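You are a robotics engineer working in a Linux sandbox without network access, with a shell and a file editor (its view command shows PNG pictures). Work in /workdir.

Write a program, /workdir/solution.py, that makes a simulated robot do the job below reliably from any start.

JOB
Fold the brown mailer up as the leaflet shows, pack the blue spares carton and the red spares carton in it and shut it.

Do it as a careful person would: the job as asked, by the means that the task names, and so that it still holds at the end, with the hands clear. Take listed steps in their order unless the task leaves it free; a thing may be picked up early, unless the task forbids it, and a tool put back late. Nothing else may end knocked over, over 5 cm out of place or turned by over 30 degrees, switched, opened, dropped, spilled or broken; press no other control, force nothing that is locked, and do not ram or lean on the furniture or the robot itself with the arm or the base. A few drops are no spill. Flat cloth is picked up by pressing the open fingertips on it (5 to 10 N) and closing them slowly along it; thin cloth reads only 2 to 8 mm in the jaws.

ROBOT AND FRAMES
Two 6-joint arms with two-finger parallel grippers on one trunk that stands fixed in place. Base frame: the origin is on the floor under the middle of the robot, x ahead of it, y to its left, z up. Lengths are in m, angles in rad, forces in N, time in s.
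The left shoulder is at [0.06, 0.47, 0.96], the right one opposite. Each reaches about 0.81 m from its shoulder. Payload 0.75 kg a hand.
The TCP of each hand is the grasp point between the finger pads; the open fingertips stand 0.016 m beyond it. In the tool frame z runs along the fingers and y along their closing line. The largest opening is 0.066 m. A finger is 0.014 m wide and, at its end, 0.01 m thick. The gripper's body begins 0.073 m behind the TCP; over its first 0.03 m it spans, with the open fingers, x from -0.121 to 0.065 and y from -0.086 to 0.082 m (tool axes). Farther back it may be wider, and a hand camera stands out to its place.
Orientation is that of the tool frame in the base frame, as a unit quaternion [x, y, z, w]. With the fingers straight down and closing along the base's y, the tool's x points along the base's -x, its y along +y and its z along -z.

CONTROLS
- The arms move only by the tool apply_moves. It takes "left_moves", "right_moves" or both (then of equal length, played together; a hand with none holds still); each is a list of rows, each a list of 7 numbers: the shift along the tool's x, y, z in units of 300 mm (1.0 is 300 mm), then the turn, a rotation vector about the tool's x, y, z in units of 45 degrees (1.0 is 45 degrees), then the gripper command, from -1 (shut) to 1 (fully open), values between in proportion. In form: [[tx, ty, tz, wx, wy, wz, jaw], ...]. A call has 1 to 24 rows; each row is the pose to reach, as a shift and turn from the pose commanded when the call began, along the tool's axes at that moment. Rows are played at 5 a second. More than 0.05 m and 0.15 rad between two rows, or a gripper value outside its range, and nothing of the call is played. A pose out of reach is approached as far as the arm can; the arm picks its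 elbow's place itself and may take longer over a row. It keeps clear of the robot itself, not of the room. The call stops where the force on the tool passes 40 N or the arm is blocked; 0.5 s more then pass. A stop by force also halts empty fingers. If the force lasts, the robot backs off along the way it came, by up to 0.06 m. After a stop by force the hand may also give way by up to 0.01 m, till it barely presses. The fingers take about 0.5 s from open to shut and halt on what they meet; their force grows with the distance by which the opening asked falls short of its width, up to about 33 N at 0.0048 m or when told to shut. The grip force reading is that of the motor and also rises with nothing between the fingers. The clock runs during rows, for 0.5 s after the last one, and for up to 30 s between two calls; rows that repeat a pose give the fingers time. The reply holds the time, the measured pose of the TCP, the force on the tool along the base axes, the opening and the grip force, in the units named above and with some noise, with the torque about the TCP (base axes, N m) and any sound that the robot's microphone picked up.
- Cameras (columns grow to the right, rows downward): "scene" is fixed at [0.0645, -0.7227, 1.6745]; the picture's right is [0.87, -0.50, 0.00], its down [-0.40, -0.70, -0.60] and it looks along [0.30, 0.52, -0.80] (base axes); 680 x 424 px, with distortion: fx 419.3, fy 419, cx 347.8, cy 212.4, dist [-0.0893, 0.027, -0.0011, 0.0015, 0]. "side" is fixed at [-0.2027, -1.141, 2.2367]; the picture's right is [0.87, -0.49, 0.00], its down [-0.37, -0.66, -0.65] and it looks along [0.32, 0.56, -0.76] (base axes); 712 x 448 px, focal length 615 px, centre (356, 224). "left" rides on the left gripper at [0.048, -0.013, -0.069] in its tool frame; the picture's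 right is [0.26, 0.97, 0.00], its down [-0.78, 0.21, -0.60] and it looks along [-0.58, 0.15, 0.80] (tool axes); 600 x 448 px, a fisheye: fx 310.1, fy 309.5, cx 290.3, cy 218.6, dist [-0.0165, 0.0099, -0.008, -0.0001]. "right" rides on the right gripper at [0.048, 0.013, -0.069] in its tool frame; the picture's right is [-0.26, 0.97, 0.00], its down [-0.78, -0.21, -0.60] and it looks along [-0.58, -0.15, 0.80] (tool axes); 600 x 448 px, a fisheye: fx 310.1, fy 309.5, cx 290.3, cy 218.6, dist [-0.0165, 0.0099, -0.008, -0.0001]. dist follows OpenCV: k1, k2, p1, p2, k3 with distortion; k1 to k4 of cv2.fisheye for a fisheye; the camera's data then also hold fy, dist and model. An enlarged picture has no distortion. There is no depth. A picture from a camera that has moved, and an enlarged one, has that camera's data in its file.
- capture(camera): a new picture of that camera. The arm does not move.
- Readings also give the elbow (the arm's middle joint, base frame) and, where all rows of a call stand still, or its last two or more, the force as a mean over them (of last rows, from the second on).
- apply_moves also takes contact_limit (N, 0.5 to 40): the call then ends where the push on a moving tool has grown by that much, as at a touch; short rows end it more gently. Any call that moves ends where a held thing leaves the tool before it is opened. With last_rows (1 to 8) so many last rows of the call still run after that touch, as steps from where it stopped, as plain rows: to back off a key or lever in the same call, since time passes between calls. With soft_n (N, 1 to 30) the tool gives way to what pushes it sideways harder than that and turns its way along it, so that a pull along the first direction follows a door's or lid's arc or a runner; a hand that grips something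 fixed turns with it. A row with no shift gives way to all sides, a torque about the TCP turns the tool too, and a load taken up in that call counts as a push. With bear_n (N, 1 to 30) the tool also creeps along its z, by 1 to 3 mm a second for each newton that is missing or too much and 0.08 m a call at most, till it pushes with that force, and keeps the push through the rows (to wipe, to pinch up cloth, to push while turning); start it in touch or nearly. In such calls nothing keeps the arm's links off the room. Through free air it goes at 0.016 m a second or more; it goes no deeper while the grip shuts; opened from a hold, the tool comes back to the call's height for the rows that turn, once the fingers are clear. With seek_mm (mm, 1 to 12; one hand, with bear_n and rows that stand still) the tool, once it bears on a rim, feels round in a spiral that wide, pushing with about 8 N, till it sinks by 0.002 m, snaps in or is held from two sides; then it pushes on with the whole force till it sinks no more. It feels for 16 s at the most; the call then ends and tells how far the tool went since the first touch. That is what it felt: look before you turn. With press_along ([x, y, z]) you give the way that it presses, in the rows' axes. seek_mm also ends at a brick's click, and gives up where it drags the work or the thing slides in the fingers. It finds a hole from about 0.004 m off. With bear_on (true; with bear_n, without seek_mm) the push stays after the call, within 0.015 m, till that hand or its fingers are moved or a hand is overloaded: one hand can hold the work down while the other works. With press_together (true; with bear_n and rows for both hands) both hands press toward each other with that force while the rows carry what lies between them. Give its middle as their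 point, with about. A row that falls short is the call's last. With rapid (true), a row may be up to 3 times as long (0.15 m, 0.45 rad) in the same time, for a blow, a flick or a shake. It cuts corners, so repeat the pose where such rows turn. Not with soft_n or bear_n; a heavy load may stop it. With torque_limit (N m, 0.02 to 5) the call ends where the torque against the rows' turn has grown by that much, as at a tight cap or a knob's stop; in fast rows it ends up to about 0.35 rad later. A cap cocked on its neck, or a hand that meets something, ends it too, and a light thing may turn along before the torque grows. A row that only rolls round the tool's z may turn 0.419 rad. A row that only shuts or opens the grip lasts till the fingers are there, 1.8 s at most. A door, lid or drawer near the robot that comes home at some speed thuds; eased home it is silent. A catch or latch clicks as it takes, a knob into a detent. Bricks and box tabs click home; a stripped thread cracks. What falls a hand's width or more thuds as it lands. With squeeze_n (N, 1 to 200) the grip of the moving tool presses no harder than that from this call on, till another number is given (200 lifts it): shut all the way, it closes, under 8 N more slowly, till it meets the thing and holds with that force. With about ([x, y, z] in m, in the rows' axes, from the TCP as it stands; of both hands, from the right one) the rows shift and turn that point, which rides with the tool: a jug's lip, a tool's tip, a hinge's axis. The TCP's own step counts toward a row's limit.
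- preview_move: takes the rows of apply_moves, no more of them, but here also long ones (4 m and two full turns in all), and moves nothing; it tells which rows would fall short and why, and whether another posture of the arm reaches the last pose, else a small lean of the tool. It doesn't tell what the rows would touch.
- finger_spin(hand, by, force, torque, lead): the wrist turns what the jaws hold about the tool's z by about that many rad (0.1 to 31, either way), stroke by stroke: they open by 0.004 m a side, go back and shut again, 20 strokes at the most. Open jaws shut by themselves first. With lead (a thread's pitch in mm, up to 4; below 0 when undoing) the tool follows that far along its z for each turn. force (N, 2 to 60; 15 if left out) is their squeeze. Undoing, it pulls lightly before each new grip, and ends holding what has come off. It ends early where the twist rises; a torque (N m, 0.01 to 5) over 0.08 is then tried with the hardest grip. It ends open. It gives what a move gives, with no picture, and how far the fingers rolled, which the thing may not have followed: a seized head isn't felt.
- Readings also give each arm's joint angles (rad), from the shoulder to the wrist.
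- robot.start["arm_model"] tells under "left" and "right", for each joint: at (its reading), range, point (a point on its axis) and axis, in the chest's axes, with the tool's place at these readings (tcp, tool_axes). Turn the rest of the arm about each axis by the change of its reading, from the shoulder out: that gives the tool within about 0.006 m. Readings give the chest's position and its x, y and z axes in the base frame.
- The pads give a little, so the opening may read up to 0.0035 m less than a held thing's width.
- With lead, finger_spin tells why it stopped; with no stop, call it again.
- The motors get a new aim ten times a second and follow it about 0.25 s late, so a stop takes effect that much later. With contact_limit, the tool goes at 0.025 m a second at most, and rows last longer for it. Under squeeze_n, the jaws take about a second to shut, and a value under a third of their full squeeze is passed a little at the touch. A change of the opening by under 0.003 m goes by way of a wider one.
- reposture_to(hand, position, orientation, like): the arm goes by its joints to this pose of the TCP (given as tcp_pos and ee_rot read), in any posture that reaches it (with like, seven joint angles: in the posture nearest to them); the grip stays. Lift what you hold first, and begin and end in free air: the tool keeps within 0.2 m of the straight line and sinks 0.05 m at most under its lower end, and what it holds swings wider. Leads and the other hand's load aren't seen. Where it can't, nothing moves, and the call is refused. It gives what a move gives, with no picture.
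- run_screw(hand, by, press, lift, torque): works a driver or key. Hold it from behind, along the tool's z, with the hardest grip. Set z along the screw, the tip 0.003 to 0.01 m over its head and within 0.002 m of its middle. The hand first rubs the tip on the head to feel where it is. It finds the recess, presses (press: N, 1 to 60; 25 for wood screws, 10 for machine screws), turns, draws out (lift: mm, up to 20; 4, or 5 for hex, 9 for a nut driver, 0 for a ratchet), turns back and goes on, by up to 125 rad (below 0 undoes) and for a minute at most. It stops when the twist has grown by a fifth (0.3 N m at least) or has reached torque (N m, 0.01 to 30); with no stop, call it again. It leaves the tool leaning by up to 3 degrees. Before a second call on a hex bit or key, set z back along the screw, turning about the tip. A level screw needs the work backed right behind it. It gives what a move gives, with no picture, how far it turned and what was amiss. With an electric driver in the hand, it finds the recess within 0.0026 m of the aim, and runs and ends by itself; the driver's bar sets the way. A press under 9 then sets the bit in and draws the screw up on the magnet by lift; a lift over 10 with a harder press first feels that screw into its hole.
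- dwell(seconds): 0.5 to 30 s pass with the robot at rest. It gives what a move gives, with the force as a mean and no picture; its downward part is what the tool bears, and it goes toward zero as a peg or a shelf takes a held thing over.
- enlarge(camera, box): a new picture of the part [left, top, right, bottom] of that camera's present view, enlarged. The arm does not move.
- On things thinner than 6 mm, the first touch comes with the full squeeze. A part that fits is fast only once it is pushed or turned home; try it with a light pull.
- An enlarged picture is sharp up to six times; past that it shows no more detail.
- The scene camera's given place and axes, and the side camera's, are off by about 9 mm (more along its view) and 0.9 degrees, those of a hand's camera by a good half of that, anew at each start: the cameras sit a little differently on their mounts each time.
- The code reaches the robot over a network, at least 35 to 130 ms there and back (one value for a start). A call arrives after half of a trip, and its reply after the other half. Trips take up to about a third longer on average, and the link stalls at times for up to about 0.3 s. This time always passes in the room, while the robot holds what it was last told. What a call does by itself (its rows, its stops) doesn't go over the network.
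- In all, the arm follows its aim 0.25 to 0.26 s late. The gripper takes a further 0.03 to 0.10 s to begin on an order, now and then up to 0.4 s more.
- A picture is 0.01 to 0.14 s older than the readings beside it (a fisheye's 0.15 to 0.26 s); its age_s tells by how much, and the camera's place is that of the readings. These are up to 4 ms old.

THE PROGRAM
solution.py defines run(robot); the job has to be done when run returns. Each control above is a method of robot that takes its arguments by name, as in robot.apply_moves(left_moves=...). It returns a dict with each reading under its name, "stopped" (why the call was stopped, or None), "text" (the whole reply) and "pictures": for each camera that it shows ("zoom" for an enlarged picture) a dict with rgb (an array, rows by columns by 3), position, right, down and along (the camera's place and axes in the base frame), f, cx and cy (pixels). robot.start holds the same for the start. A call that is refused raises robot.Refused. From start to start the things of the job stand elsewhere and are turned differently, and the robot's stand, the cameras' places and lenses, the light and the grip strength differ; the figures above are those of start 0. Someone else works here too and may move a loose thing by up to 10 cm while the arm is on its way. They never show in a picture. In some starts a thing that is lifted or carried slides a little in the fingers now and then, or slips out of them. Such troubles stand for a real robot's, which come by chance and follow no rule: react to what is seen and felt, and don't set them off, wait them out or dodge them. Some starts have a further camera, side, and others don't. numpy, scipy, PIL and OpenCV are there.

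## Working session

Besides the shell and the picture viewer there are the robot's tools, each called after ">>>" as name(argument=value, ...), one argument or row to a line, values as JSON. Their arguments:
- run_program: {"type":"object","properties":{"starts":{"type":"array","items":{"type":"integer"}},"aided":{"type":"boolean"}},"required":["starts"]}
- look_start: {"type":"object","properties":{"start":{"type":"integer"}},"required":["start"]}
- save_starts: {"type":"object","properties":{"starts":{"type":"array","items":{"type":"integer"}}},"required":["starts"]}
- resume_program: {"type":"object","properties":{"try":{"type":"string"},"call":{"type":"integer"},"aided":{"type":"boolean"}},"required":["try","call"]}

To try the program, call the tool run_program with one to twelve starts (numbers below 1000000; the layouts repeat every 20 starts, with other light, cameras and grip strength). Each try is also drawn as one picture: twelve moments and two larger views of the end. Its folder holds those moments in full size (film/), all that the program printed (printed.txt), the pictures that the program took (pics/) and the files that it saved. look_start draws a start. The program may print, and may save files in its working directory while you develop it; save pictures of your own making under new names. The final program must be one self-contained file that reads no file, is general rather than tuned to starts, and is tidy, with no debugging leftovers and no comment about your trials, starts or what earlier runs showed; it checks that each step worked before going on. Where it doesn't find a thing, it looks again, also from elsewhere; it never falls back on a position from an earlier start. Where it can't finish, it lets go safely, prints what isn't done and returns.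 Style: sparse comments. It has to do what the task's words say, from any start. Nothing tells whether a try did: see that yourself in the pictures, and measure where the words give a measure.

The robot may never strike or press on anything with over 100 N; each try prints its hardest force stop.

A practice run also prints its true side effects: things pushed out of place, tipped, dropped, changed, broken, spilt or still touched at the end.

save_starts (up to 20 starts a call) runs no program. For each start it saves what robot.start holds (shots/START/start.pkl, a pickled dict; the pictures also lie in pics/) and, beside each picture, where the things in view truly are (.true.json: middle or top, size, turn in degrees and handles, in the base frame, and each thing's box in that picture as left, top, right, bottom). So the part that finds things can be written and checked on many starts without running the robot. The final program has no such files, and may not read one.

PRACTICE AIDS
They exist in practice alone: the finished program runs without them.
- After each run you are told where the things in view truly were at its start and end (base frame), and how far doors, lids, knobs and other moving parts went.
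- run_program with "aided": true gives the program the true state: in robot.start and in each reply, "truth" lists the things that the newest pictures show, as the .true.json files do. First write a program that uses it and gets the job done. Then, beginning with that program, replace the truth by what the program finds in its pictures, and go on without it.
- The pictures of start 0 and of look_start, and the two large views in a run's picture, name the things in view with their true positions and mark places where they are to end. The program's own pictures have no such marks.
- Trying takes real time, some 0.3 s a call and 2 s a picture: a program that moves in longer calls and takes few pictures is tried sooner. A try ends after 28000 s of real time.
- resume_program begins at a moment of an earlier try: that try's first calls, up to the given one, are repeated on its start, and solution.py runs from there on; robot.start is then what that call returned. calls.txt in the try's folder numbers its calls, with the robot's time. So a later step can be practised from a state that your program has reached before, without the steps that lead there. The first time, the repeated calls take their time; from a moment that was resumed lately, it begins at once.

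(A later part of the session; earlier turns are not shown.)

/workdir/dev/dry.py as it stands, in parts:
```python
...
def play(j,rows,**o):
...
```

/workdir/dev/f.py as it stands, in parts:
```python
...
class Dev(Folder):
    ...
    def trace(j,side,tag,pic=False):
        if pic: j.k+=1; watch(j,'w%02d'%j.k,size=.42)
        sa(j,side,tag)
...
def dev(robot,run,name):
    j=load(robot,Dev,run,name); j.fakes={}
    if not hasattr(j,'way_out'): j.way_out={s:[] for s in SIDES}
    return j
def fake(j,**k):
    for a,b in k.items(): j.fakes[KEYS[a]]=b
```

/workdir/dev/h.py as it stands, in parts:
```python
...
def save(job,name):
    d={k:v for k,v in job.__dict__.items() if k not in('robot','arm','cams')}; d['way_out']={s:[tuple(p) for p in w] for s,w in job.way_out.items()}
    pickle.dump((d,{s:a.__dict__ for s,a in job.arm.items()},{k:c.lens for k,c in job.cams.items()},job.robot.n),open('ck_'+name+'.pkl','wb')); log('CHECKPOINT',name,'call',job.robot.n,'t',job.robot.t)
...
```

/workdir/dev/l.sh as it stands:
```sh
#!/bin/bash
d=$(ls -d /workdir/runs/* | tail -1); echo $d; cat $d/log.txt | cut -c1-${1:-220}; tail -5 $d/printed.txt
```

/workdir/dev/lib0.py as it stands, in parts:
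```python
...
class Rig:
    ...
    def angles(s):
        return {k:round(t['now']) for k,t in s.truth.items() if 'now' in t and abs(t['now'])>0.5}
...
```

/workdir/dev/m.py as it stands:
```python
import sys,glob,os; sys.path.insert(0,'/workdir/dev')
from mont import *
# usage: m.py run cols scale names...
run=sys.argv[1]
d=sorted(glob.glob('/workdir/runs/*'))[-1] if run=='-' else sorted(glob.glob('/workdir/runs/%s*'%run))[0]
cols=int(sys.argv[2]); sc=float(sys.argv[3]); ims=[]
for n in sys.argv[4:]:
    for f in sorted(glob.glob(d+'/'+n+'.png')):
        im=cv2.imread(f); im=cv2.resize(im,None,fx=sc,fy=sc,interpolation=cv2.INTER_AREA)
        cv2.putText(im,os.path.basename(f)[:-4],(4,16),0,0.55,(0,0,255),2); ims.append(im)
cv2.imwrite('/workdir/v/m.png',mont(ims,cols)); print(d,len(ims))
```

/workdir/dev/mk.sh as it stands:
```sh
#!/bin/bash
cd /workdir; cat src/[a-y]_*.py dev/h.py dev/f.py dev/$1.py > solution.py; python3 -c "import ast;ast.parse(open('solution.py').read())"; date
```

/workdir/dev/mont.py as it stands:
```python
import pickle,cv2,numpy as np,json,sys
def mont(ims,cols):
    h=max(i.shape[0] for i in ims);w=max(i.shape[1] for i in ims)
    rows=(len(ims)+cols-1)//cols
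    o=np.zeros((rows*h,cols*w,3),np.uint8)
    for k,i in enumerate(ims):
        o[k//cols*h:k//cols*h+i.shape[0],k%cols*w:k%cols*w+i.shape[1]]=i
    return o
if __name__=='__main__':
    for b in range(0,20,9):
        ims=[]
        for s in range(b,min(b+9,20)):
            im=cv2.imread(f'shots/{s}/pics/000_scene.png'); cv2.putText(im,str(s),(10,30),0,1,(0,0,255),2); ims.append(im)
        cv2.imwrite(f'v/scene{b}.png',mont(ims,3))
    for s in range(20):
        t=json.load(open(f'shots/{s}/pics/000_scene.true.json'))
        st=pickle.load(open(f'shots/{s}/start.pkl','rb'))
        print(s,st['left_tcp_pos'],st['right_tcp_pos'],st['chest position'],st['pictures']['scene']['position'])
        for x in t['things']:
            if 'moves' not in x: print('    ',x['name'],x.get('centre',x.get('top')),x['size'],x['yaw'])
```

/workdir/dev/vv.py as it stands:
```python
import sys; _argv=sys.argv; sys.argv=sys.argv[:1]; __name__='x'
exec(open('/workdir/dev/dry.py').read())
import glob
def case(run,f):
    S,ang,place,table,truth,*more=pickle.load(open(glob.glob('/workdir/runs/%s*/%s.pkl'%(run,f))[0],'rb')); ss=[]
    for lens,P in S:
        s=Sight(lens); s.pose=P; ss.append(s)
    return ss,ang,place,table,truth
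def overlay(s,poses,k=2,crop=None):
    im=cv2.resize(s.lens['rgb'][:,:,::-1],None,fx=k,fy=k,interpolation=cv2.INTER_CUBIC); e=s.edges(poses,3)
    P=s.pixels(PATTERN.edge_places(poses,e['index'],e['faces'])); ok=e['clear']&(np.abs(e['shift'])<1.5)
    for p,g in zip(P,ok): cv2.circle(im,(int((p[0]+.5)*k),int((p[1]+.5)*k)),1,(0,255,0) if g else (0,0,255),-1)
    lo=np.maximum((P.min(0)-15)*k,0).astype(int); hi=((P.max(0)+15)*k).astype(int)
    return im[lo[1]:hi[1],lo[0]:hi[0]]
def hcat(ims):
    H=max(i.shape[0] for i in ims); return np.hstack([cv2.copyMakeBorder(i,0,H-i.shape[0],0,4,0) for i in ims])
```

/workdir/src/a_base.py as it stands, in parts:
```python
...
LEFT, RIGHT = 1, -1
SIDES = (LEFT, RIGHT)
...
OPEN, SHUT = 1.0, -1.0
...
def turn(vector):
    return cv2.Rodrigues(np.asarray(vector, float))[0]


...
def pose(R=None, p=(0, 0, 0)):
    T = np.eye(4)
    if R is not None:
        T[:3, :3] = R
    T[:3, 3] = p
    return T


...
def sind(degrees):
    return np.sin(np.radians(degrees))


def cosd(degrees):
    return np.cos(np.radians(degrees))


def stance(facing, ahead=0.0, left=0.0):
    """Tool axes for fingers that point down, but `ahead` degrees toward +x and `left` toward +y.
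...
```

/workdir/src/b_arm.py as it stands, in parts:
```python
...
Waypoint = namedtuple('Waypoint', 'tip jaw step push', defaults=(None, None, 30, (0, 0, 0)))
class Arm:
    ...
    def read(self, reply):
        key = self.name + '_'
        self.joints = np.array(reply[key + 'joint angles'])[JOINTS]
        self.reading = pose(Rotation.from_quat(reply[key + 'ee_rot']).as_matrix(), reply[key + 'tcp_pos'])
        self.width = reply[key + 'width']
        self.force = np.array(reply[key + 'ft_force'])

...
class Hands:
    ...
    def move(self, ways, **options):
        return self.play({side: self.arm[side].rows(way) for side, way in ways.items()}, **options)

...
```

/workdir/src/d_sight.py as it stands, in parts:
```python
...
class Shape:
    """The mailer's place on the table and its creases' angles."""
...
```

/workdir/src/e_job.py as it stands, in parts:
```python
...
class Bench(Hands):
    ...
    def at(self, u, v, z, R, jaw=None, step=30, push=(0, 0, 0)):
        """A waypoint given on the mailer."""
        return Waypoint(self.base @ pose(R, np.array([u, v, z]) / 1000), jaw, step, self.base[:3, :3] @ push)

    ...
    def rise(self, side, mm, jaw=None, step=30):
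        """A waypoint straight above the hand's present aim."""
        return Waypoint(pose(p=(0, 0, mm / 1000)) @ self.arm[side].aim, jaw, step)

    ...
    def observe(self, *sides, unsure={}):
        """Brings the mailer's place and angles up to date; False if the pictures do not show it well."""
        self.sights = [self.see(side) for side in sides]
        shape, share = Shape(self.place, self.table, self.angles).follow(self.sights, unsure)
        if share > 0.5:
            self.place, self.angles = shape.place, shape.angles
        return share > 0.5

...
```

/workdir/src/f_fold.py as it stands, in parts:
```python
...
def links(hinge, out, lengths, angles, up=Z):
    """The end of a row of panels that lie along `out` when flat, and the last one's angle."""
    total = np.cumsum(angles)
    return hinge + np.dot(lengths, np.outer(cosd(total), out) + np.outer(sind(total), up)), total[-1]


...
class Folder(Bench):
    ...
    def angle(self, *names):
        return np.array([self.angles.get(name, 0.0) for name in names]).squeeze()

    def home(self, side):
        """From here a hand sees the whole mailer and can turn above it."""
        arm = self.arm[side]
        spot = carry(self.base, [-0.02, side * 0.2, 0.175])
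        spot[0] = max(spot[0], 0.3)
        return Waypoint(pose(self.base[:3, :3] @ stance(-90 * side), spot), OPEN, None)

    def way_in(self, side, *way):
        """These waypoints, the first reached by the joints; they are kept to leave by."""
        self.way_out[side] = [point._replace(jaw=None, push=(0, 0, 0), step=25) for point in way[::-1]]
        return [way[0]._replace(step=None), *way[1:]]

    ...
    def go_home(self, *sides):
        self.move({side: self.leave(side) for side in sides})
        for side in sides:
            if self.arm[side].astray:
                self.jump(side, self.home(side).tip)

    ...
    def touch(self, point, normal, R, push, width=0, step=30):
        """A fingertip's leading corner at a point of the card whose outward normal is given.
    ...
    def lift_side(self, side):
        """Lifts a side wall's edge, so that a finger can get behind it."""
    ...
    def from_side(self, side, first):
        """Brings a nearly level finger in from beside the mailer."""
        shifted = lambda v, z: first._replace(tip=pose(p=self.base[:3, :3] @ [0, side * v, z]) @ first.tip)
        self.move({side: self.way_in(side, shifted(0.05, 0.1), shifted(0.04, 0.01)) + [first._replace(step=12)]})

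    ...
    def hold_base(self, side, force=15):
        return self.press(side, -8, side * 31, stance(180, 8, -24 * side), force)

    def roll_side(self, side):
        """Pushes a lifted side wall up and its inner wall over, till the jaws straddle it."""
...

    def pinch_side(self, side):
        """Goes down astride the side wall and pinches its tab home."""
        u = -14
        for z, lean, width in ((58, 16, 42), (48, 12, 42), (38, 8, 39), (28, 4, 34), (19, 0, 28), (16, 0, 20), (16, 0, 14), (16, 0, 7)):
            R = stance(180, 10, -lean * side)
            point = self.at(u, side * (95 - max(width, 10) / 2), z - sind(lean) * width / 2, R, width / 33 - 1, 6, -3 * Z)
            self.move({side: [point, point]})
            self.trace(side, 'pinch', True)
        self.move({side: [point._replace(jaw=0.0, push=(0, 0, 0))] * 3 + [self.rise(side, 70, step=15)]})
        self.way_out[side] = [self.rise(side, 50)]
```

>>> resume_program(
  try="053_start19",
  call=205,
  aided=true,
)

```text
start 19: the program ran to its end; ended at 491 s after 27 calls; force stops 0; side effects: none; picture: runs/054_start19/film.png
truly, at the start (base frame, m): brown mailer middle [0.351, 0.015, 0.741], turned -65.0 degrees; blue spares carton middle [0.625, -0.107, 0.748], turned 157.0 degrees; brown mailer inside top [0.354, 0.017, 0.743], turned -65.0 degrees; red spares carton middle [0.524, -0.144, 0.748], turned -38.0 degrees; brown mailer right inner wall middle [0.429, -0.154, 0.741], turned to -0.0 degrees (shut 90.0, open 0.0); brown mailer right wall top middle [0.416, -0.126, 0.741], turned to -0.0 degrees (shut 90.0, open 0.0); brown mailer right outer wall middle [0.402, -0.096, 0.741], turned to -0.0 degrees (shut 90.0, open 0.0); brown mailer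 right front ear middle [0.326, -0.12, 0.741], turned to -0.0 degrees (shut 90.0, open 0.0); fifth rib middle [0.459, -0.373, 0.762], turned 0.0 degrees; third rib middle [0.491, -0.369, 0.762], turned 0.0 degrees; brown mailer left outer wall middle [0.3, 0.126, 0.741], turned to -0.0 degrees (shut 90.0, open 0.0); brown mailer right back ear middle [0.47, -0.054, 0.741], turned to 0.0 degrees (shut 90.0, open 0.0); brown mailer left wall top middle [0.286, 0.156, 0.741], turned to -0.0 degrees (shut 90.0, open 0.0); brown mailer left back ear middle [0.376, 0.15, 0.741], turned to 0.0 degrees (shut 90.0, open 0.0); brown mailer left inner wall middle [0.273, 0.184, 0.741], turned to -0.0 degrees (shut 90.0, open 0.0); seventh rib middle [0.523, -0.377, 0.762], turned 0.0 degrees
truly, at the end (base frame, m): brown mailer middle [0.38, 0.072, 0.741], turned -86.0 degrees; blue spares carton middle [0.625, -0.107, 0.748], turned 157.0 degrees; brown mailer inside top [0.384, 0.072, 0.743], turned -86.0 degrees; red spares carton middle [0.524, -0.144, 0.748], turned -38.0 degrees; brown mailer right lid wing middle [0.441, -0.027, 0.85], turned to 0.9 degrees (shut 90.0, open 0.0); brown mailer left lid wing middle [0.427, 0.178, 0.85], turned to 1.2 degrees (shut 90.0, open 0.0); brown mailer right wall top middle [0.386, -0.018, 0.8], turned to 81.4 degrees (shut 90.0, open 0.0); brown mailer left inner wall middle [0.368, 0.258, 0.742], turned to 0.2 degrees (shut 90.0, open 0.0); brown mailer right outer wall middle [0.386, -0.021, 0.771], turned to 89.5 degrees (shut 90.0, open 0.0); brown mailer left wall top middle [0.37, 0.226, 0.742], turned to -0.3 degrees (shut 90.0, open 0.0); brown mailer right front ear middle [0.356, -0.02, 0.77], turned to 89.4 degrees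 (shut 90.0, open 0.0); brown mailer right inner wall middle [0.386, -0.014, 0.772], turned to 97.8 degrees (shut 90.0, open 0.0); brown mailer left front ear middle [0.344, 0.157, 0.77], turned to 96.9 degrees (shut 90.0, open 0.0); brown mailer right back ear middle [0.417, -0.016, 0.771], turned to 89.4 degrees (shut 90.0, open 0.0); brown mailer left back ear middle [0.405, 0.163, 0.771], turned to 93.0 degrees (shut 90.0, open 0.0); brown mailer left outer wall middle [0.372, 0.194, 0.742], turned to 0.3 degrees (shut 90.0, open 0.0)
truly, parts that move: brown mailer right inner wall turns from 90 (shut) to 0 (open) degrees: -0 at the start, -0 to 99.1 on the way, 97.8 at the end; brown mailer right wall top turns from 90 (shut) to 0 (open) degrees: -0 at the start, -0.4 to 98.8 on the way, 81.4 at the end; brown mailer right outer wall turns from 90 (shut) to 0 (open) degrees: -0 at the start, -0 to 90.6 on the way, 89.5 at the end; brown mailer right front ear turns from 90 (shut) to 0 (open) degrees: -0 at the start, -12.9 to 172 on the way, 89.4 at the end; brown mailer left outer wall turns from 90 (shut) to 0 (open) degrees: -0 at the start, -0.1 to 1.7 on the way, 0.3 at the end; brown mailer right back ear turns from 90 (shut) to 0 (open) degrees: 0 at the start, -11.1 to 161.7 on the way, 89.4 at the end; brown mailer left wall top turns from 90 (shut) to 0 (open) degrees: -0 at the start, -0.5 to 0.5 on the way, -0.3 at the end; brown mailer left back ear turns from 90 (shut) to 0 (open) degrees: 0 at the start, -11.1 to 162.6 on the way, 93 at the end
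```

```bash
cd /workdir && dev/l.sh 190
```

```text
/workdir/runs/054_start19
   w38 pinch r [-13.3, -75.7, 49.3] e [0.7, -1.7, -2.9] w 41.7 g 0.4 B=87 F=87 Lid=6 lFE=97 rBE=93 rFE=99 rI=8 rO=90 rTp=95  | box err -7 1 -0.6 tilt 0
   w39 pinch r [-13.5, -75.2, 43.9] e [0.5, -1.2, 0.2] w 41.6 g 0.0 B=87 F=88 Lid=6 lFE=97 rBE=93 rFE=100 rI=20 rO=90 rTp=94  | box err -8 1 -0.6 tilt 0
   TEXT 210 stopped in row 3 (right hand): the held thing left the tool; the commanded pose is now the measured one
   w40 pinch r [-14.4, -75.5, 33.7] e [-0.4, -0.0, -1.6] w 39.2 g 0.8 B=87 F=88 Lid=6 lFE=97 rBE=93 rFE=96 rI=31 rO=90 rTp=99  | box err -7 1 -0.6 tilt 0
   w41 pinch r [-15.8, -77.2, 25.3] e [-1.8, 0.8, -1.5] w 33.8 g 0.9 B=87 F=88 Lid=6 lBE=93 lFE=97 rBE=92 rFE=94 rI=49 rO=90 rTp=99  | box err -8 4 -0.6 tilt 0
   w42 pinch r [-15.7, -82.0, 15.9] e [-1.7, -1.0, -3.1] w 28.0 g 1.1 B=87 F=88 Lid=6 lBE=93 lFE=97 rBE=92 rFE=93 rI=59 rO=90 rTp=98  | box err -8 0 0.4 tilt 0
   TEXT 218 stopped in row 2 (right hand): the held thing left the tool; the commanded pose is now the measured one
   w43 pinch r [-14.4, -87.3, 15.9] e [-0.4, -2.3, -0.1] w 20.8 g 1.0 B=86 F=87 Lid=6 lBE=93 lFE=97 rBE=90 rFE=90 rI=91 rO=89 rTp=77  | box err -7 0 0.4 tilt 0
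   TEXT 222 stopped in row 2 (right hand): the held thing left the tool; the commanded pose is now the measured one
   TEXT 223 heard: click
   w44 pinch r [-15.2, -89.8, 14.5] e [-1.2, -1.8, -1.5] w 14.0 g 0.8 B=86 F=87 Lid=6 lBE=93 lFE=97 rBE=89 rFE=89 rI=99 rO=90 rTp=80  | box err -7 3 0.4 tilt 0
   w45 pinch r [-15.0, -89.7, 14.6] e [-1.0, 0.3, -1.4] w 9.0 g 21.0 B=86 F=87 Lid=6 lBE=93 lFE=97 rBE=90 rFE=90 rI=99 rO=90 rTp=81  | box err -7 2 0.4 tilt 0
## o46 232 OK moved [-2.8, -0.1, -0.2] B=86 F=88 Lid=8 T=-4 lBE=93 lFE=96 rBE=90 rFE=97(89) rI=90(97) rO=88 rTp=90(81)
CHECKPOINT right call 232 t 490.9
```

```bash
cd /workdir
python3 - <<'E'
s=open('src/f_fold.py').read()
a=s.index('    def pinch_side(self')
s=s[:a]+'''    def pinch_side(self, side):
        """Goes down astride the side wall and pinches its tab home."""
        way = []
        for z, lean, width in ((58, 16, 42), (48, 12, 42), (38, 8, 39), (28, 4, 34), (19, 0, 28), (16, 0, 20), (16, 0, 14), (16, 0, 7)):
            way += [self.at(-14, side * (95 - max(width, 10) / 2), z - sind(lean) * width / 2, stance(180, 10, -lean * side),
                            width / 33 - 1, 6, -3 * Z)] * 2
        self.move({side: way + [way[-1]] * 2})
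        self.trace(side, 'pinch', True)
        self.move({side: [way[-1]._replace(jaw=0.0, push=(0, 0, 0))] * 3 + [self.rise(side, 70, step=15)]})
        self.way_out[side] = [self.rise(side, 50)]

    def hold_front(self, side):
        """The way to pinch the front wall and press it on the table."""
        front = float(self.angle('front'))
        R, jaw = stance(90 * side, 90 - front, -12 * side), 0.1
        grip = lambda reach, *more, **rest: self.at(*links(np.array([-51.5, side * 28, 1.5]), -U, [reach], [front])[0], R, *more, **rest)
        way = self.way_in(side, grip(150, jaw), grip(80), grip(36, step=15))
        self.way_out[side] = [grip(36, jaw)] * 3 + self.way_out[side]
        return way + [grip(36)] + [grip(36, SHUT)] * 4 + [grip(36, push=-8 * Z)]

    def lid_axes(self, slope):
        """For the lid at this angle to the table: its crease's place, its way up, its outward normal, and its turn."""
        hinge = links(np.array([51.5, 0, 1.5]), U, [58.1], [float(self.angle('back'))])[0]
        R = turn(-V * np.radians(slope - 90))
        return hinge, R @ Z, R @ U, R

    def astride_wing(self, side, slope, width, depth, push=(0, 0, 0), jaw=None):
        """Jaws from the side round the lid and its folded wing, the rear one on the lid."""
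        hinge, up, out, R = self.lid_axes(slope)
        spot = hinge + side * (82 - depth) * V + 58 * up + (1.5 - width / 2) * out
        return self.at(*spot, R @ stance(-90 * side, 0, -66 * side), width / 33 - 1 if jaw is None else jaw, 8, push)

    def fold_wing(self, side):
        """Pushes a wing round with the front finger, then pinches it flat on the lid."""
        slope, rest = self.angle('back', 'lid').sum(), float(self.angle(('wing', side)))
        hinge, up, out, R = self.lid_axes(slope)
        R = R @ stance(-90 * side, 0, -66 * side)
        way = lambda a: side * cosd(a) * V - sind(a) * out

        def point(angle, force, gap=0.0):
            reach, height = np.interp(angle, [70, 110], [37, 27]), np.interp(angle, [40, 110], [52, 58])
            spot = hinge + side * 82 * V + height * up + reach * way(angle) + (1.5 + gap) * way(angle - 90)
            return self.touch(spot, way(angle - 90), R, force * way(angle + 90), -50 * np.sign(out @ R[:, 1]))

        self.from_side(side, point(rest, 0, 14))
        self.move({side: [point(rest, 0)._replace(step=4)] + [point(a, 1.5) for a in np.arange(rest + 4, 60, 8)]})
        self.trace(side, 'wing', True)
        self.move({side: [point(a, 1.5) for a in np.arange(62, 126, 8)]})
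        self.trace(side, 'wing', True)
        self.move({side: [self.astride_wing(side, slope, width, depth) for width, depth in
                          ((36, 16), (30, 20), (24, 24), (17, 27), (10, 28), (4, 28), (0, 28), (0, 28), (0, 28))]})
        self.trace(side, 'wing flat', True)
        self.way_out[side] = []

    def free_wing(self, side, slope):
        way = [self.astride_wing(side, slope, width, depth) for width, depth in ((10, 28), (20, 26), (30, 20), (42, 10), (48, -4), (48, -30))]
        self.way_out[side] = [self.astride_wing(side, slope, 48, -70)._replace(step=25)]
        return way

    def tilt_lid(self, side, slope):
        """Leans the lid forward by its pinched wing."""
        now = self.angle('back', 'lid').sum()
        self.move({side: [self.astride_wing(side, a, 4, 28, -5 * Z, SHUT) for a in np.linspace(now, slope, 10)]})
        self.angles['lid'] += slope - now

    def on_tuck(self, side, slope, tuck, lean, force=0.0, gap=0.0, push=0):
        """The front finger of the open jaws on the outside of the tuck."""
        hinge, up, out, _ = self.lid_axes(slope)
        way = lambda a: cosd(slope + a) * U + sind(slope + a) * Z
        R = stance(90 * side, lean, 0)
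        spot = hinge + 99.8 * up + 33 * way(tuck) + (1.5 + gap) * way(tuck - 90)
        return self.touch(spot, way(tuck - 90), R, force * way(tuck + 90) + push, -39 * np.sign(R[0, 1]))

    def fold_tuck(self, side, most):
        """Pushes the tuck over till the jaws straddle its crease, while the other hand holds the lid."""
        slope, rest = self.angle('back', 'lid').sum(), float(self.angle('tuck'))
        first = self.on_tuck(side, slope, rest, 0, gap=15)
        self.move({side: self.way_in(side, first._replace(tip=pose(p=(0, 0, 0.045)) @ first.tip)) + [first._replace(step=12)]})
        held = self.arm[-side].push
        for part in (np.r_[rest, rest + 5:56:8], np.linspace(60, most, 8)):
            way = [self.on_tuck(side, slope, a, 0, 3 * min((a - rest) / 15, 1) * np.interp(a, [most - 15, most], [1, 0.3])) for a in part]
            self.move({side: way, -side: [Waypoint(push=held - point.push) for point in way]})
            self.trace(side, 'tuck', True)
            self.trace(-side, 'holder')
        self.angles['tuck'] = most

    def shut_lid(self, side):
        """Steers the tuck in behind the front wall, then presses the lid down with the rear finger."""
        start, tuck = self.angle('back', 'lid').sum(), float(self.angle('tuck'))
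        for part in (np.linspace(start, 145, 6), np.linspace(148, 157, 4)):
            self.move({side: [self.on_tuck(side, a, tuck, a - start, push=-2.5 * Z) for a in part]})
            self.trace(side, 'arc', True)

        def on_lid(slope, lean, width, force):
            hinge, up, out, _ = self.lid_axes(slope)
            R = stance(90 * side, lean, 0)
            return self.at(*(hinge + 67 * up + 1.5 * out - width / 2 * R[:, 1] * np.sign(R[0, 1])), R, width / 33 - 1, 6, -force * Z)

        self.move({side: [on_lid(157 + 4 * k, (157 - start) * (1 - k), 39 + 27 * k, 2.5) for k in np.linspace(0.15, 1, 7)]})
        self.trace(side, 'open', True)
        self.move({side: [on_lid(a, 0, 66, 3) for a in np.arange(164, 181, 4)] + [on_lid(182, 0, 66, 7)] * 10})
        self.trace(side, 'down', True)
        self.way_out[side] = [self.rise(side, 12, step=3), self.rise(side, 90)]
'''
open('src/f_fold.py','w').write(s)
E
cat > dev/x8.py <<'E'
def locked(j,s): j.angles.update({('outer',s):89.5,('top',s):81.5,('inner',s):98,('front ear',s):89.5,('back ear',s):89.5})
def run(robot):
    j=dev(robot,'054','right'); locked(j,RIGHT); fake(j,lO=18,lW=103,rW=103)
    j.move({RIGHT:j.hold_base(RIGHT)}); j.observe(LEFT); j.focus=(0,30,60); j.size=.4
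    j.lift_side(LEFT); j.go_home(LEFT); j.angles.update({('top',LEFT):4,('inner',LEFT):1}); j.observe(LEFT,unsure={('outer',LEFT):(0,45)})
    if j.angle(('outer',LEFT))<10: return
    j.roll_side(LEFT); j.angles.update({('outer',LEFT):90,('top',LEFT):70,('inner',LEFT):15}); j.go_home(RIGHT)
    j.pinch_side(LEFT); locked(j,LEFT); j.go_home(LEFT); j.observe(*SIDES); save(j,'box'); j.focus=(0,0,100)
    j.move({RIGHT:j.hold_front(RIGHT)}); j.observe(LEFT)
    j.fold_wing(LEFT); j.move({LEFT:[Waypoint()]*15+j.free_wing(LEFT,j.angle('back','lid').sum())}); j.angles[('wing',LEFT)]=100; j.go_home(LEFT,RIGHT); j.observe(*SIDES,unsure={('wing',LEFT):(0,125)})
    save(j,'wing')
    j.move({LEFT:j.hold_front(LEFT)}); j.observe(RIGHT)
    j.fold_wing(RIGHT); j.angles[('wing',RIGHT)]=176; j.go_home(LEFT); save(j,'clamp')
    j.tilt_lid(RIGHT,125); j.observe(LEFT); save(j,'tilt')
    j.fold_tuck(LEFT,112); save(j,'tuck')
    j.move({RIGHT:j.free_wing(RIGHT,j.angle('back','lid').sum())}); j.angles[('wing',RIGHT)]=100; j.go_home(RIGHT); j.trace(LEFT,'free',True)
    j.shut_lid(LEFT); j.angles.update(lid=93,tuck=88); j.go_home(LEFT); j.observe(*SIDES)
E
dev/mk.sh x8; python3 dev/dry.py | cut -c1-250
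```

```text
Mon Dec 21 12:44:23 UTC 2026
27 hh130 | r ->[-8,-31,9] q3>76 q4 1..16 q5>32 q6 -140..-51 body(7,smallcam,r.wing) fing(0,f13,r.inner) z50 x0.24
23 hh128 | l ->[-22,230,0] q3>110 q4 -2..0 q5>35 q6 -148..-62 body(41,rail,l.wing) fing(4,f10,l.inner) z81 x0.23
 6 hh121 | l ->[-22,223,0] q3>122 q4 -2..-2 q5>35 q6 -147..-146 body(41,rail,l.wing) fing(-3,f10,l.inner) z81 x0.23
15 hh85 | l ->[-22,165,101] q3>110 q4 -2..-1 q5>36 q6 -146..-140 body(39,rail,tuck) fing(-3,f10,l.inner) z81 x0.23
 7 hh93 | l ->[-22,232,44] q3>113 q4 -1..-1 q5>43 q6 -148..-141 body(40,rail,l.wing) fing(41,f-10,l.inner) z125 x0.99
20 hh131 | l ->[-20,200,175] q3>109 q4 -1..0 q5>43 q6 -148..-56 body(42,rail,l.wing) fing(42,f10,l.inner) z125 x0.99
25 hh143 | l ->[-13,247,16] q3>111 q4 0..7 q5>27 q6 -161..-63 body(55,rail,l.wing) fing(3,f11,l.inner) z92 x0.23
16 hh62 | l ->[-9,104,86] q3>117 q4 3..9 q5>27 q6 -161..-146 body(30,smallcam,tuck) fing(-3,f10,l.inner) z92 x0.23
 7 hh24 | l ->[-8,74,61] q3>112 q4 8..9 q5>28 q6 -146..-143 body(8,smallcam,lid) fing(8,f-10,l.front ear) z113 x0.99
27 hh17 | r ->[-20,-200,175] q3>76 q4 0..16 q5>32 q6 -140..-44 body(7,smallcam,r.wing) fing(0,f13,r.inner) z50 x0.24
23 hh133 | l ->[-14,90,16] q3>103 q4 -12..7 q5>27 q6 -141..-121 body(11,smallcam,l.wing) fing(-12,f12,l.inner) z97 x0.23
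 8 hh111 | l ->[-14,90,86] q3>103 q4 -12..-10 q5>40 q6 -124..-121 body(13,smallcam,l.wing) fing(-12,f12,l.inner) z97 x0.23
19 hh86 | l ->[-20,200,175] q3>100 q4 -10..0 q5>50 q6 -126..-56 body(13,smallcam,tuck) fing(21,f13,tuck) z167 x0.99
40 hh66 | r ->[-53,-28,37] q3>60 q4 0..6 q5>53 q6 -37..147 body(21,rail,lid) fing(-2,f-10,front) z113 x0.99
21 hh136 | l ->[102,119,114] q3>105 q4 5..84 q5>64 q6 -143..-61 body(67,rail,l.wing) fing(9,f-11,l.wing) z87 x0.45
11 hh108 | l ->[59,109,107] q3>106 q4 84..90 q5>61 q6 -149..-143 body(55,mid,l.wing) fing(-4,f-10,l.wing) z79 x0.40
 8 hh76 | l ->[54,73,111] q3>113 q4 91..93 q5>58 q6 -149..-147 body(25,mid,l.wing) fing(20,f10,l.wing) z80 x0.40
11 hh63 | l ->[54,54,117] q3>110 q4 94..96 q5>56 q6 -149..-145 body(10,mid,l.wing) fing(-4,f-12,l.wing) z86 x0.39
26 hh62 | l ->[30,112,116] q3>110 q4 92..95 q5>56 q6 -152..-145 body(10,mid,l.wing) fing(-4,f-12,l.wing) z89 x0.38
40 hh82 | l ->[-20,200,175] q3>109 q4 0..92 q5>61 q6 -153..-56 body(73,rail,tuck) fing(24,f10,lid) z89 x0.36 | r ->[-20,-200,175] q3>60 q4 0..6 q5>53 q6 -44..147 body(21,rail,tuck) fing(-2,f-10,front) z113 x0.99
40 hh66 | l ->[-53,28,37] q3>97 q4 0..7 q5>38 q6 -48..138 body(-11,rail,l.wing) fing(-2,f-10,front) z113 x0.99
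19 hh137 | r ->[102,-119,114] q3>80 q4 7..83 q5>55 q6 -122..-50 body(67,rail,r.wing) fing(9,f11,r.wing) z88 x0.48
11 hh107 | r ->[59,-109,107] q3>81 q4 83..89 q5>52 q6 -128..-121 body(55,mid,r.wing) fing(-4,f10,r.wing) z80 x0.42
 8 hh76 | r ->[54,-73,111] q3>87 q4 90..91 q5>49 q6 -128..-124 body(25,mid,r.wing) fing(20,f-10,r.wing) z81 x0.42
11 hh63 | r ->[54,-54,117] q3>84 q4 89..92 q5>47 q6 -125..-121 body(10,mid,r.wing) fing(-4,f12,r.wing) z87 x0.41
40 hh69 | l ->[-20,200,175] q3>97 q4 0..7 q5>38 q6 -56..138 body(-11,rail,l.wing) fing(-2,f-10,front) z113 x0.99
10 hh177 | r ->[22,-54,107] q3>84 q4 89..121 q5>41 q6 -173..-121 body(40,mid,tuck) fing(-8,f-11,r.wing) z70 x0.31
31 hh49 | l ->[24,0,178] q3>48 q4 0..0 q5>69 q6 -49..138 body(79,smallcam,tuck) fing(14,f10,tuck) z259 x0.99
 8 hh35 | l ->[-7,0,146] q3>61 q4 0..0 q5>78 q6 139..140 body(41,smallcam,tuck) fing(-8,f11,tuck) z228 x0.99 | r ->[22,-54,107] q3>101 q4 121..121 q5>42 q6 -173..-173 body(41,mid,tuck) fing(-3,f10,r.wing) z70 x0.31
 8 hh35 | l ->[-1,0,114] q3>70 q4 0..0 q5>74 q6 140..141 body(11,smallcam,tuck) fing(-9,f13,tuck) z196 x0.99 | r ->[22,-54,107] q3>101 q4 121..121 q5>42 q6 -173..-173 body(41,mid,tuck) fing(-3,f10,r.wing) z70 x0.31Traceback (most recent call last):
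  File "/workdir/dev/dry.py", line 60, in <module>
    if __name__=='__main__': run(Fake())
                             ~~~^^^^^^^^
  File "<string>", line 1283, in run
  File "<string>", line 291, in move
  File "<string>", line 231, in rows
Failed: a pose is out of reach of the right arm
```

```bash
cd /workdir && sed -i 's/stance(-90 \* side, 0, -66 \* side)/stance(90 * side, 0, -66 * side)/; s/R, jaw = stance(90 \* side, 90 - front, -12 \* side), 0.1/R, jaw = stance(90 * side, 90 - front, -8 * side), 0.1/; s/np.array(\[-51.5, side \* 28, 1.5\])/np.array([-51.5, side * 12, 1.5])/; s/grip(36/grip(32/g' src/f_fold.py && dev/mk.sh x8; python3 dev/dry.py | cut -c1-250 | tail -n +14
```

```text
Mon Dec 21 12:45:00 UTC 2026
41 hh43 | r ->[-53,-12,33] q3>47 q4 0..2 q5>61 q6 -37..150 body(21,rail,lid) fing(-2,f-10,front) z113 x0.99
35 hh102 | l ->[102,119,114] q3>105 q4 2..84 q5>64 q6 -52..50 body(67,rail,l.wing) fing(9,f11,l.wing) z45 x0.44
11 hh89 | l ->[59,109,107] q3>106 q4 84..90 q5>62 q6 30..36 body(53,smallcam,l.wing) fing(-4,f10,l.wing) z37 x0.40
 8 hh61 | l ->[54,73,111] q3>113 q4 91..93 q5>58 q6 29..32 body(25,mid,l.wing) fing(20,f-10,l.wing) z38 x0.40
11 hh45 | l ->[54,54,117] q3>110 q4 94..96 q5>57 q6 30..34 body(10,mid,l.wing) fing(-4,f12,l.wing) z44 x0.38
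26 hh45 | l ->[30,112,116] q3>110 q4 92..96 q5>57 q6 27..34 body(10,mid,l.wing) fing(-4,f12,l.wing) z47 x0.38
41 hh75 | l ->[-20,200,175] q3>109 q4 0..92 q5>61 q6 -56..27 body(46,bigcam,tuck) fing(24,f-10,lid) z47 x0.37 | r ->[-20,-200,175] q3>47 q4 0..2 q5>61 q6 -44..150 body(21,rail,lid) fing(-2,f-10,front) z113 x0.99
41 hh43 | l ->[-53,12,33] q3>90 q4 0..3 q5>44 q6 -48..142 body(11,rail,l.wing) fing(-2,f-10,front) z113 x0.99
35 hh102 | r ->[102,-119,114] q3>80 q4 3..83 q5>55 q6 -40..69 body(67,rail,r.wing) fing(9,f-11,r.wing) z46 x0.48
11 hh89 | r ->[59,-109,107] q3>81 q4 83..89 q5>52 q6 51..58 body(53,smallcam,r.wing) fing(-4,f-10,r.wing) z38 x0.42
 8 hh61 | r ->[54,-73,111] q3>87 q4 90..91 q5>49 q6 51..55 body(25,mid,r.wing) fing(20,f10,r.wing) z39 x0.42
11 hh45 | r ->[54,-54,117] q3>84 q4 89..92 q5>47 q6 53..58 body(10,mid,r.wing) fing(-4,f-12,r.wing) z45 x0.41
40 hh47 | l ->[-20,200,175] q3>90 q4 0..3 q5>44 q6 -56..142 body(11,rail,l.wing) fing(-2,f-10,front) z113 x0.99
10 hh194 | r ->[22,-54,107] q3>84 q4 89..121 q5>41 q6 0..58 body(27,smallcam,tuck) fing(-8,f11,r.wing) z38 x0.31
31 hh75 | l ->[24,0,178] q3>48 q4 0..0 q5>69 q6 -49..138 body(79,smallcam,tuck) fing(14,f10,tuck) z259 x0.99
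 8 hh49 | l ->[-7,0,146] q3>61 q4 0..0 q5>78 q6 139..140 body(41,smallcam,tuck) fing(-8,f11,tuck) z228 x0.99 | r ->[22,-54,107] q3>101 q4 121..121 q5>42 q6 0..0 body(27,smallcam,tuck) fing(-3,f-10,r.wing) z38 x0.31
 8 hh37 | l ->[-1,0,114] q3>70 q4 0..0 q5>74 q6 140..141 body(11,smallcam,tuck) fing(-9,f13,tuck) z196 x0.99 | r ->[22,-54,107] q3>101 q4 121..121 q5>42 q6 0..0 body(27,smallcam,tuck) fing(-3,f-10,r.wing) z38 x0.31
11 hh37 | r ->[4,-112,94] q3>101 q4 122..125 q5>42 q6 -7..0 body(40,smallcam,lid) fing(0,f10,lid) z25 x0.29
31 hh30 | r ->[-20,-200,175] q3>82 q4 0..123 q5>49 q6 -44..-7 body(82,bigcam,lid) fing(23,f-10,r.outer) z25 x0.29
 6 hh49 | l ->[-16,0,92] q3>70 q4 -22..0 q5>55 q6 140..161 body(40,smallcam,tuck) fing(-7,f-11,lid) z146 x0.99
 4 hh61 | l ->[-21,0,76] q3>89 q4 -40..-26 q5>50 q6 165..173 body(40,smallcam,tuck) fing(-6,f-12,tuck) z104 x0.24
 8 hh57 | l ->[-40,0,83] q3>80 q4 -33..0 q5>51 q6 143..173 body(27,smallcam,tuck) fing(-11,f-12,tuck) z116 x0.99
15 hh57 | l ->[-44,0,59] q3>80 q4 0..0 q5>62 q6 144..144 body(5,rail,lid) fing(-15,f-13,lid) z140 x0.99
38 hh26 | l ->[-20,200,175] q3>75 q4 0..0 q5>62 q6 -56..144 body(77,smallcam,tuck) fing(-4,f-10,lid) z140 x0.99
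```

```bash
cd /workdir && sed -i 's/R = stance(90 \* side, lean, 0)/R = stance(-90 * side, lean, 0)/' src/f_fold.py && dev/mk.sh x8; python3 dev/dry.py | cut -c1-250 | tail -n 10
```

```text
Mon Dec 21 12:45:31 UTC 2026
12 hh67 | l ->[24,0,178] q3>48 q4 0..0 q5>71 q6 -54..-41 body(79,smallcam,tuck) fing(14,f-10,tuck) z259 x0.99
 8 hh45 | l ->[-7,0,146] q3>61 q4 0..0 q5>78 q6 -40..-39 body(41,smallcam,tuck) fing(-8,f-11,tuck) z228 x0.99 | r ->[22,-54,107] q3>101 q4 121..121 q5>42 q6 0..0 body(27,smallcam,tuck) fing(-3,f-10,r.wing) z38 x0.31
 8 hh14 | l ->[-1,0,114] q3>70 q4 0..0 q5>74 q6 -39..-38 body(11,smallcam,tuck) fing(-9,f-13,tuck) z196 x0.99 | r ->[22,-54,107] q3>101 q4 121..121 q5>42 q6 0..0 body(27,smallcam,tuck) fing(-3,f-10,r.wing) z38 x0.31
11 hh16 | r ->[4,-112,94] q3>101 q4 122..125 q5>42 q6 -7..0 body(40,smallcam,lid) fing(0,f10,lid) z25 x0.29
31 hh-22 | r ->[-20,-200,175] q3>82 q4 0..123 q5>49 q6 -44..-7 body(82,bigcam,lid) fing(23,f-10,r.outer) z25 x0.29
 6 hh14 | l ->[-16,0,92] q3>70 q4 -22..0 q5>55 q6 -39..-18 body(40,smallcam,tuck) fing(-7,f11,lid) z146 x0.99
 4 hh44 | l ->[-21,0,76] q3>89 q4 -40..-26 q5>50 q6 -14..0 body(40,smallcam,tuck) fing(-6,f12,tuck) z106 x0.24
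 7 hh45 | l ->[-40,0,83] q3>80 q4 -33..0 q5>51 q6 -36..-6 body(27,smallcam,tuck) fing(-11,f12,tuck) z116 x0.99
15 hh49 | l ->[-44,0,59] q3>80 q4 0..0 q5>62 q6 -35..-35 body(5,rail,lid) fing(-15,f13,lid) z140 x0.99
17 hh-21 | l ->[-20,200,175] q3>75 q4 0..0 q5>62 q6 -56..-35 body(77,smallcam,tuck) fing(-4,f10,lid) z140 x0.99
```

```bash
cd /workdir && python3 - <<'E'
s=open('src/f_fold.py').read()
a=s.index('    def on_tuck(self')
s=s[:a]+'''    def ridge(self, slope, tuck):
        """Where the fingertips sit on the tuck and on the lid when astride their crease; the jaws' lean and width."""
        hinge, up, out, _ = self.lid_axes(slope)
        way = lambda a: cosd(slope + a) * U + sind(slope + a) * Z
        front, rear = hinge + 99.8 * up + 28 * way(tuck) + 1.5 * way(tuck - 90), hinge + 63 * up + 1.5 * out
        return front, rear, np.degrees(np.arctan2(*(rear - front)[::-2])), np.linalg.norm(rear - front)

    def fold_tuck(self, side, most):
        """Pushes the tuck over till the jaws straddle its crease, while the other hand holds the lid."""
        slope, rest = self.angle('back', 'lid').sum(), float(self.angle('tuck'))
        hinge, up, _, _ = self.lid_axes(slope)
        way = lambda a: cosd(slope + a) * U + sind(slope + a) * Z
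        lean, width = self.ridge(slope, most)[2:]

        def point(angle, gap=0.0):
            R = stance(90 * side, np.interp(angle, [30, 90], [0, lean]), 0)
            spot = hinge + 99.8 * up + np.interp(angle, [30, 80], [37, 28]) * way(angle) + (1.5 + gap) * way(angle - 90)
            force = np.interp(angle, [rest, rest + 15, most - 15, most], [0, 3, 3, 1])
            return self.touch(spot, way(angle - 90), R, force * way(angle + 90), -width * np.sign(R[0, 1]))

        first = point(rest, 15)
        self.move({side: self.way_in(side, first._replace(tip=pose(p=(0, 0, 0.04)) @ first.tip)) + [first._replace(step=12)]})
        held = self.arm[-side].push
        for part in (np.r_[rest, rest + 5:56:8], np.linspace(60, most, 8)):
            points = [point(angle) for angle in part]
            self.move({side: points, -side: [Waypoint(push=held - p.push) for p in points]})
            self.trace(side, 'tuck', True)
            self.trace(-side, 'holder')
        self.angles['tuck'] = most

    def shut_lid(self, side):
        """Steers the tuck in behind the front wall, then presses the lid down with the rear finger."""
        start, tuck = self.angle('back', 'lid').sum(), float(self.angle('tuck'))

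        def point(slope, opened=0.0, force=2.5):
            _, rear, lean, width = self.ridge(slope, tuck)
            lean, width = lean * (1 - opened), width + (66 - width) * opened
            return self.at(*(rear - width / 2 * (cosd(lean) * U + sind(lean) * Z)), stance(90 * side, lean, 0), width / 33 - 1, 8, -force * Z)

        for part in (np.linspace(start, 145, 6), np.linspace(148, 159, 4)):
            self.move({side: [point(slope) for slope in part]})
            self.trace(side, 'arc', True)
        self.move({side: [point(159 + 4 * k, k) for k in np.linspace(0.15, 1, 7)]})
        self.trace(side, 'open', True)
        self.move({side: [point(slope, 1, 3) for slope in np.arange(166, 181, 4)] + [point(182, 1, 7)] * 10})
        self.trace(side, 'down', True)
        self.way_out[side] = [self.rise(side, 12, step=3), self.rise(side, 90)]
'''
open('src/f_fold.py','w').write(s)
E
dev/mk.sh x8; python3 dev/dry.py | cut -c1-250 | tail -n 10
```

```text
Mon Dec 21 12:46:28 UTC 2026
31 hh77 | l ->[22,0,181] q3>49 q4 0..0 q5>68 q6 -49..138 body(82,smallcam,tuck) fing(14,f10,tuck) z259 x0.99
 8 hh48 | l ->[-9,0,145] q3>61 q4 0..2 q5>80 q6 139..140 body(41,smallcam,tuck) fing(-6,f10,tuck) z225 x0.99 | r ->[22,-54,107] q3>101 q4 121..121 q5>42 q6 0..0 body(27,smallcam,tuck) fing(-3,f-10,r.wing) z38 x0.31
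 8 hh37 | l ->[2,0,115] q3>61 q4 3..7 q5>81 q6 135..138 body(23,rail,tuck) fing(-10,f12,tuck) z188 x0.99 | r ->[22,-54,107] q3>101 q4 121..121 q5>42 q6 0..0 body(27,smallcam,tuck) fing(-3,f-10,r.wing) z38 x0.31
11 hh38 | r ->[4,-112,94] q3>101 q4 122..125 q5>42 q6 -7..0 body(40,smallcam,lid) fing(0,f10,lid) z25 x0.29
31 hh29 | r ->[-20,-200,175] q3>82 q4 0..123 q5>49 q6 -44..-7 body(82,bigcam,lid) fing(23,f-10,r.outer) z25 x0.29
 6 hh47 | l ->[-14,0,93] q3>61 q4 -10..7 q5>61 q6 135..150 body(36,smallcam,tuck) fing(-7,f-11,lid) z165 x0.99
 4 hh57 | l ->[-20,0,75] q3>84 q4 -29..-13 q5>51 q6 153..169 body(33,smallcam,tuck) fing(-11,f-12,tuck) z121 x0.99
 7 hh57 | l ->[-37,0,79] q3>79 q4 -24..0 q5>52 q6 143..165 body(23,smallcam,tuck) fing(-11,f-12,tuck) z127 x0.99
14 hh57 | l ->[-40,0,59] q3>80 q4 0..0 q5>63 q6 143..143 body(5,rail,lid) fing(-14,f-13,lid) z140 x0.99
38 hh26 | l ->[-20,200,175] q3>75 q4 0..0 q5>63 q6 -56..143 body(77,smallcam,tuck) fing(-4,f-10,lid) z140 x0.99
```

>>> resume_program(
  try="054_start19",
  call=232,
  aided=true,
)

```text
start 19: the program ran to its end; ended at 516 s after 12 calls; force stops 0; side effects: mailer is still touched; picture: runs/055_start19/film.png
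truly, at the start (base frame, m): brown mailer middle [0.351, 0.015, 0.741], turned -65.0 degrees; blue spares carton middle [0.625, -0.107, 0.748], turned 157.0 degrees; brown mailer inside top [0.354, 0.017, 0.743], turned -65.0 degrees; red spares carton middle [0.524, -0.144, 0.748], turned -38.0 degrees; brown mailer right inner wall middle [0.429, -0.154, 0.741], turned to -0.0 degrees (shut 90.0, open 0.0); brown mailer right wall top middle [0.416, -0.126, 0.741], turned to -0.0 degrees (shut 90.0, open 0.0); brown mailer right outer wall middle [0.402, -0.096, 0.741], turned to -0.0 degrees (shut 90.0, open 0.0); brown mailer right front ear middle [0.326, -0.12, 0.741], turned to -0.0 degrees (shut 90.0, open 0.0); fifth rib middle [0.459, -0.373, 0.762], turned 0.0 degrees; third rib middle [0.491, -0.369, 0.762], turned 0.0 degrees; brown mailer left outer wall middle [0.3, 0.126, 0.741], turned to -0.0 degrees (shut 90.0, open 0.0); brown mailer right back ear middle [0.47, -0.054, 0.741], turned to 0.0 degrees (shut 90.0, open 0.0); brown mailer left wall top middle [0.286, 0.156, 0.741], turned to -0.0 degrees (shut 90.0, open 0.0); brown mailer left back ear middle [0.376, 0.15, 0.741], turned to 0.0 degrees (shut 90.0, open 0.0); brown mailer left inner wall middle [0.273, 0.184, 0.741], turned to -0.0 degrees (shut 90.0, open 0.0); seventh rib middle [0.523, -0.377, 0.762], turned 0.0 degrees
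truly, at the end (base frame, m): brown mailer middle [0.38, 0.073, 0.741], turned -86.0 degrees; blue spares carton middle [0.625, -0.107, 0.748], turned 157.0 degrees; brown mailer inside top [0.384, 0.073, 0.743], turned -86.0 degrees; red spares carton middle [0.524, -0.144, 0.748], turned -38.0 degrees; brown mailer right inner wall middle [0.386, -0.014, 0.772], turned to 97.8 degrees (shut 90.0, open 0.0); brown mailer right front ear middle [0.356, -0.019, 0.77], turned to 89.4 degrees (shut 90.0, open 0.0); brown mailer front wall middle [0.327, 0.069, 0.77], turned to 87.2 degrees (shut 90.0, open 0.0); brown mailer right outer wall middle [0.387, -0.021, 0.771], turned to 89.5 degrees (shut 90.0, open 0.0); brown mailer right wall top middle [0.386, -0.017, 0.8], turned to 81.4 degrees (shut 90.0, open 0.0); brown mailer right back ear middle [0.417, -0.015, 0.771], turned to 89.4 degrees (shut 90.0, open 0.0); brown mailer back wall middle [0.434, 0.076, 0.771], turned to 85.8 degrees (shut 90.0, open 0.0); brown mailer lid middle [0.434, 0.076, 0.849], turned to 5.8 degrees (shut 90.0, open 0.0); brown mailer left front ear middle [0.344, 0.158, 0.77], turned to 96.8 degrees (shut 90.0, open 0.0); brown mailer right lid wing middle [0.441, -0.026, 0.85], turned to 0.9 degrees (shut 90.0, open 0.0); brown mailer left back ear middle [0.405, 0.163, 0.771], turned to 93.0 degrees (shut 90.0, open 0.0); brown mailer left lid wing middle [0.427, 0.179, 0.85], turned to 1.2 degrees (shut 90.0, open 0.0)
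truly, parts that move: brown mailer right inner wall turns from 90 (shut) to 0 (open) degrees: -0 at the start, -0 to 99.1 on the way, 97.8 at the end; brown mailer right wall top turns from 90 (shut) to 0 (open) degrees: -0 at the start, -0 to 98.8 on the way, 81.4 at the end; brown mailer right outer wall turns from 90 (shut) to 0 (open) degrees: -0 at the start, -0 to 90.5 on the way, 89.5 at the end; brown mailer right front ear turns from 90 (shut) to 0 (open) degrees: -0 at the start, -0 to 99.8 on the way, 89.4 at the end; brown mailer left outer wall turns from 90 (shut) to 0 (open) degrees: -0 at the start, -0 to 3.3 on the way, 3.3 at the end; brown mailer right back ear turns from 90 (shut) to 0 (open) degrees: 0 at the start, 0 to 94.9 on the way, 89.4 at the end; brown mailer left wall top turns from 90 (shut) to 0 (open) degrees: -0 at the start, -0.3 to 5.3 on the way, 5.3 at the end; brown mailer left back ear turns from 90 (shut) to 0 (open) degrees: 0 at the start, 0 to 93.4 on the way, 93 at the end
```

```bash
cd /workdir && dev/l.sh 200; python3 dev/m.py - 6 0.45 'w*'
```

```text
/workdir/runs/055_start19
## o47 236 OK moved [0.6, -0.4, 0.1] B=86 F=87 Lid=8 T=-4 lBE=91 lFE=95 rBE=89 rFE=90 rI=97 rO=84(89) rTp=78(81)
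   w47 touch l [-27.5, 234.4, 0.6] e [-5.5, 11.5, 0.2] w 0.0 g 24.9 B=86 F=87 Lid=6 lFE=97 rBE=89 rFE=89 rI=98 rO=90 rTp=81  | box err -4 3 0.6 tilt 0
   w48 stroke l [-28.9, 163.7, 96.3] e [-6.9, -1.4, -5.0] w 0.0 g 25.1 B=86 F=87 Lid=6 lFE=97 lI=-2 lTp=5 rBE=89 rFE=89 rI=98 rO=90 rTp=81  | box err -4 3 0.6 tilt 0
## o49 244 OK moved [-0.1, 1.0, 0.1] B=85 F=88 Lid=8 T=-2 lBE=92 lFE=96 lO=4 lTp=3 rBE=89 rFE=89 rI=97 rO=83(89) rTp=76(81)
/workdir/runs/055_start19 3
```

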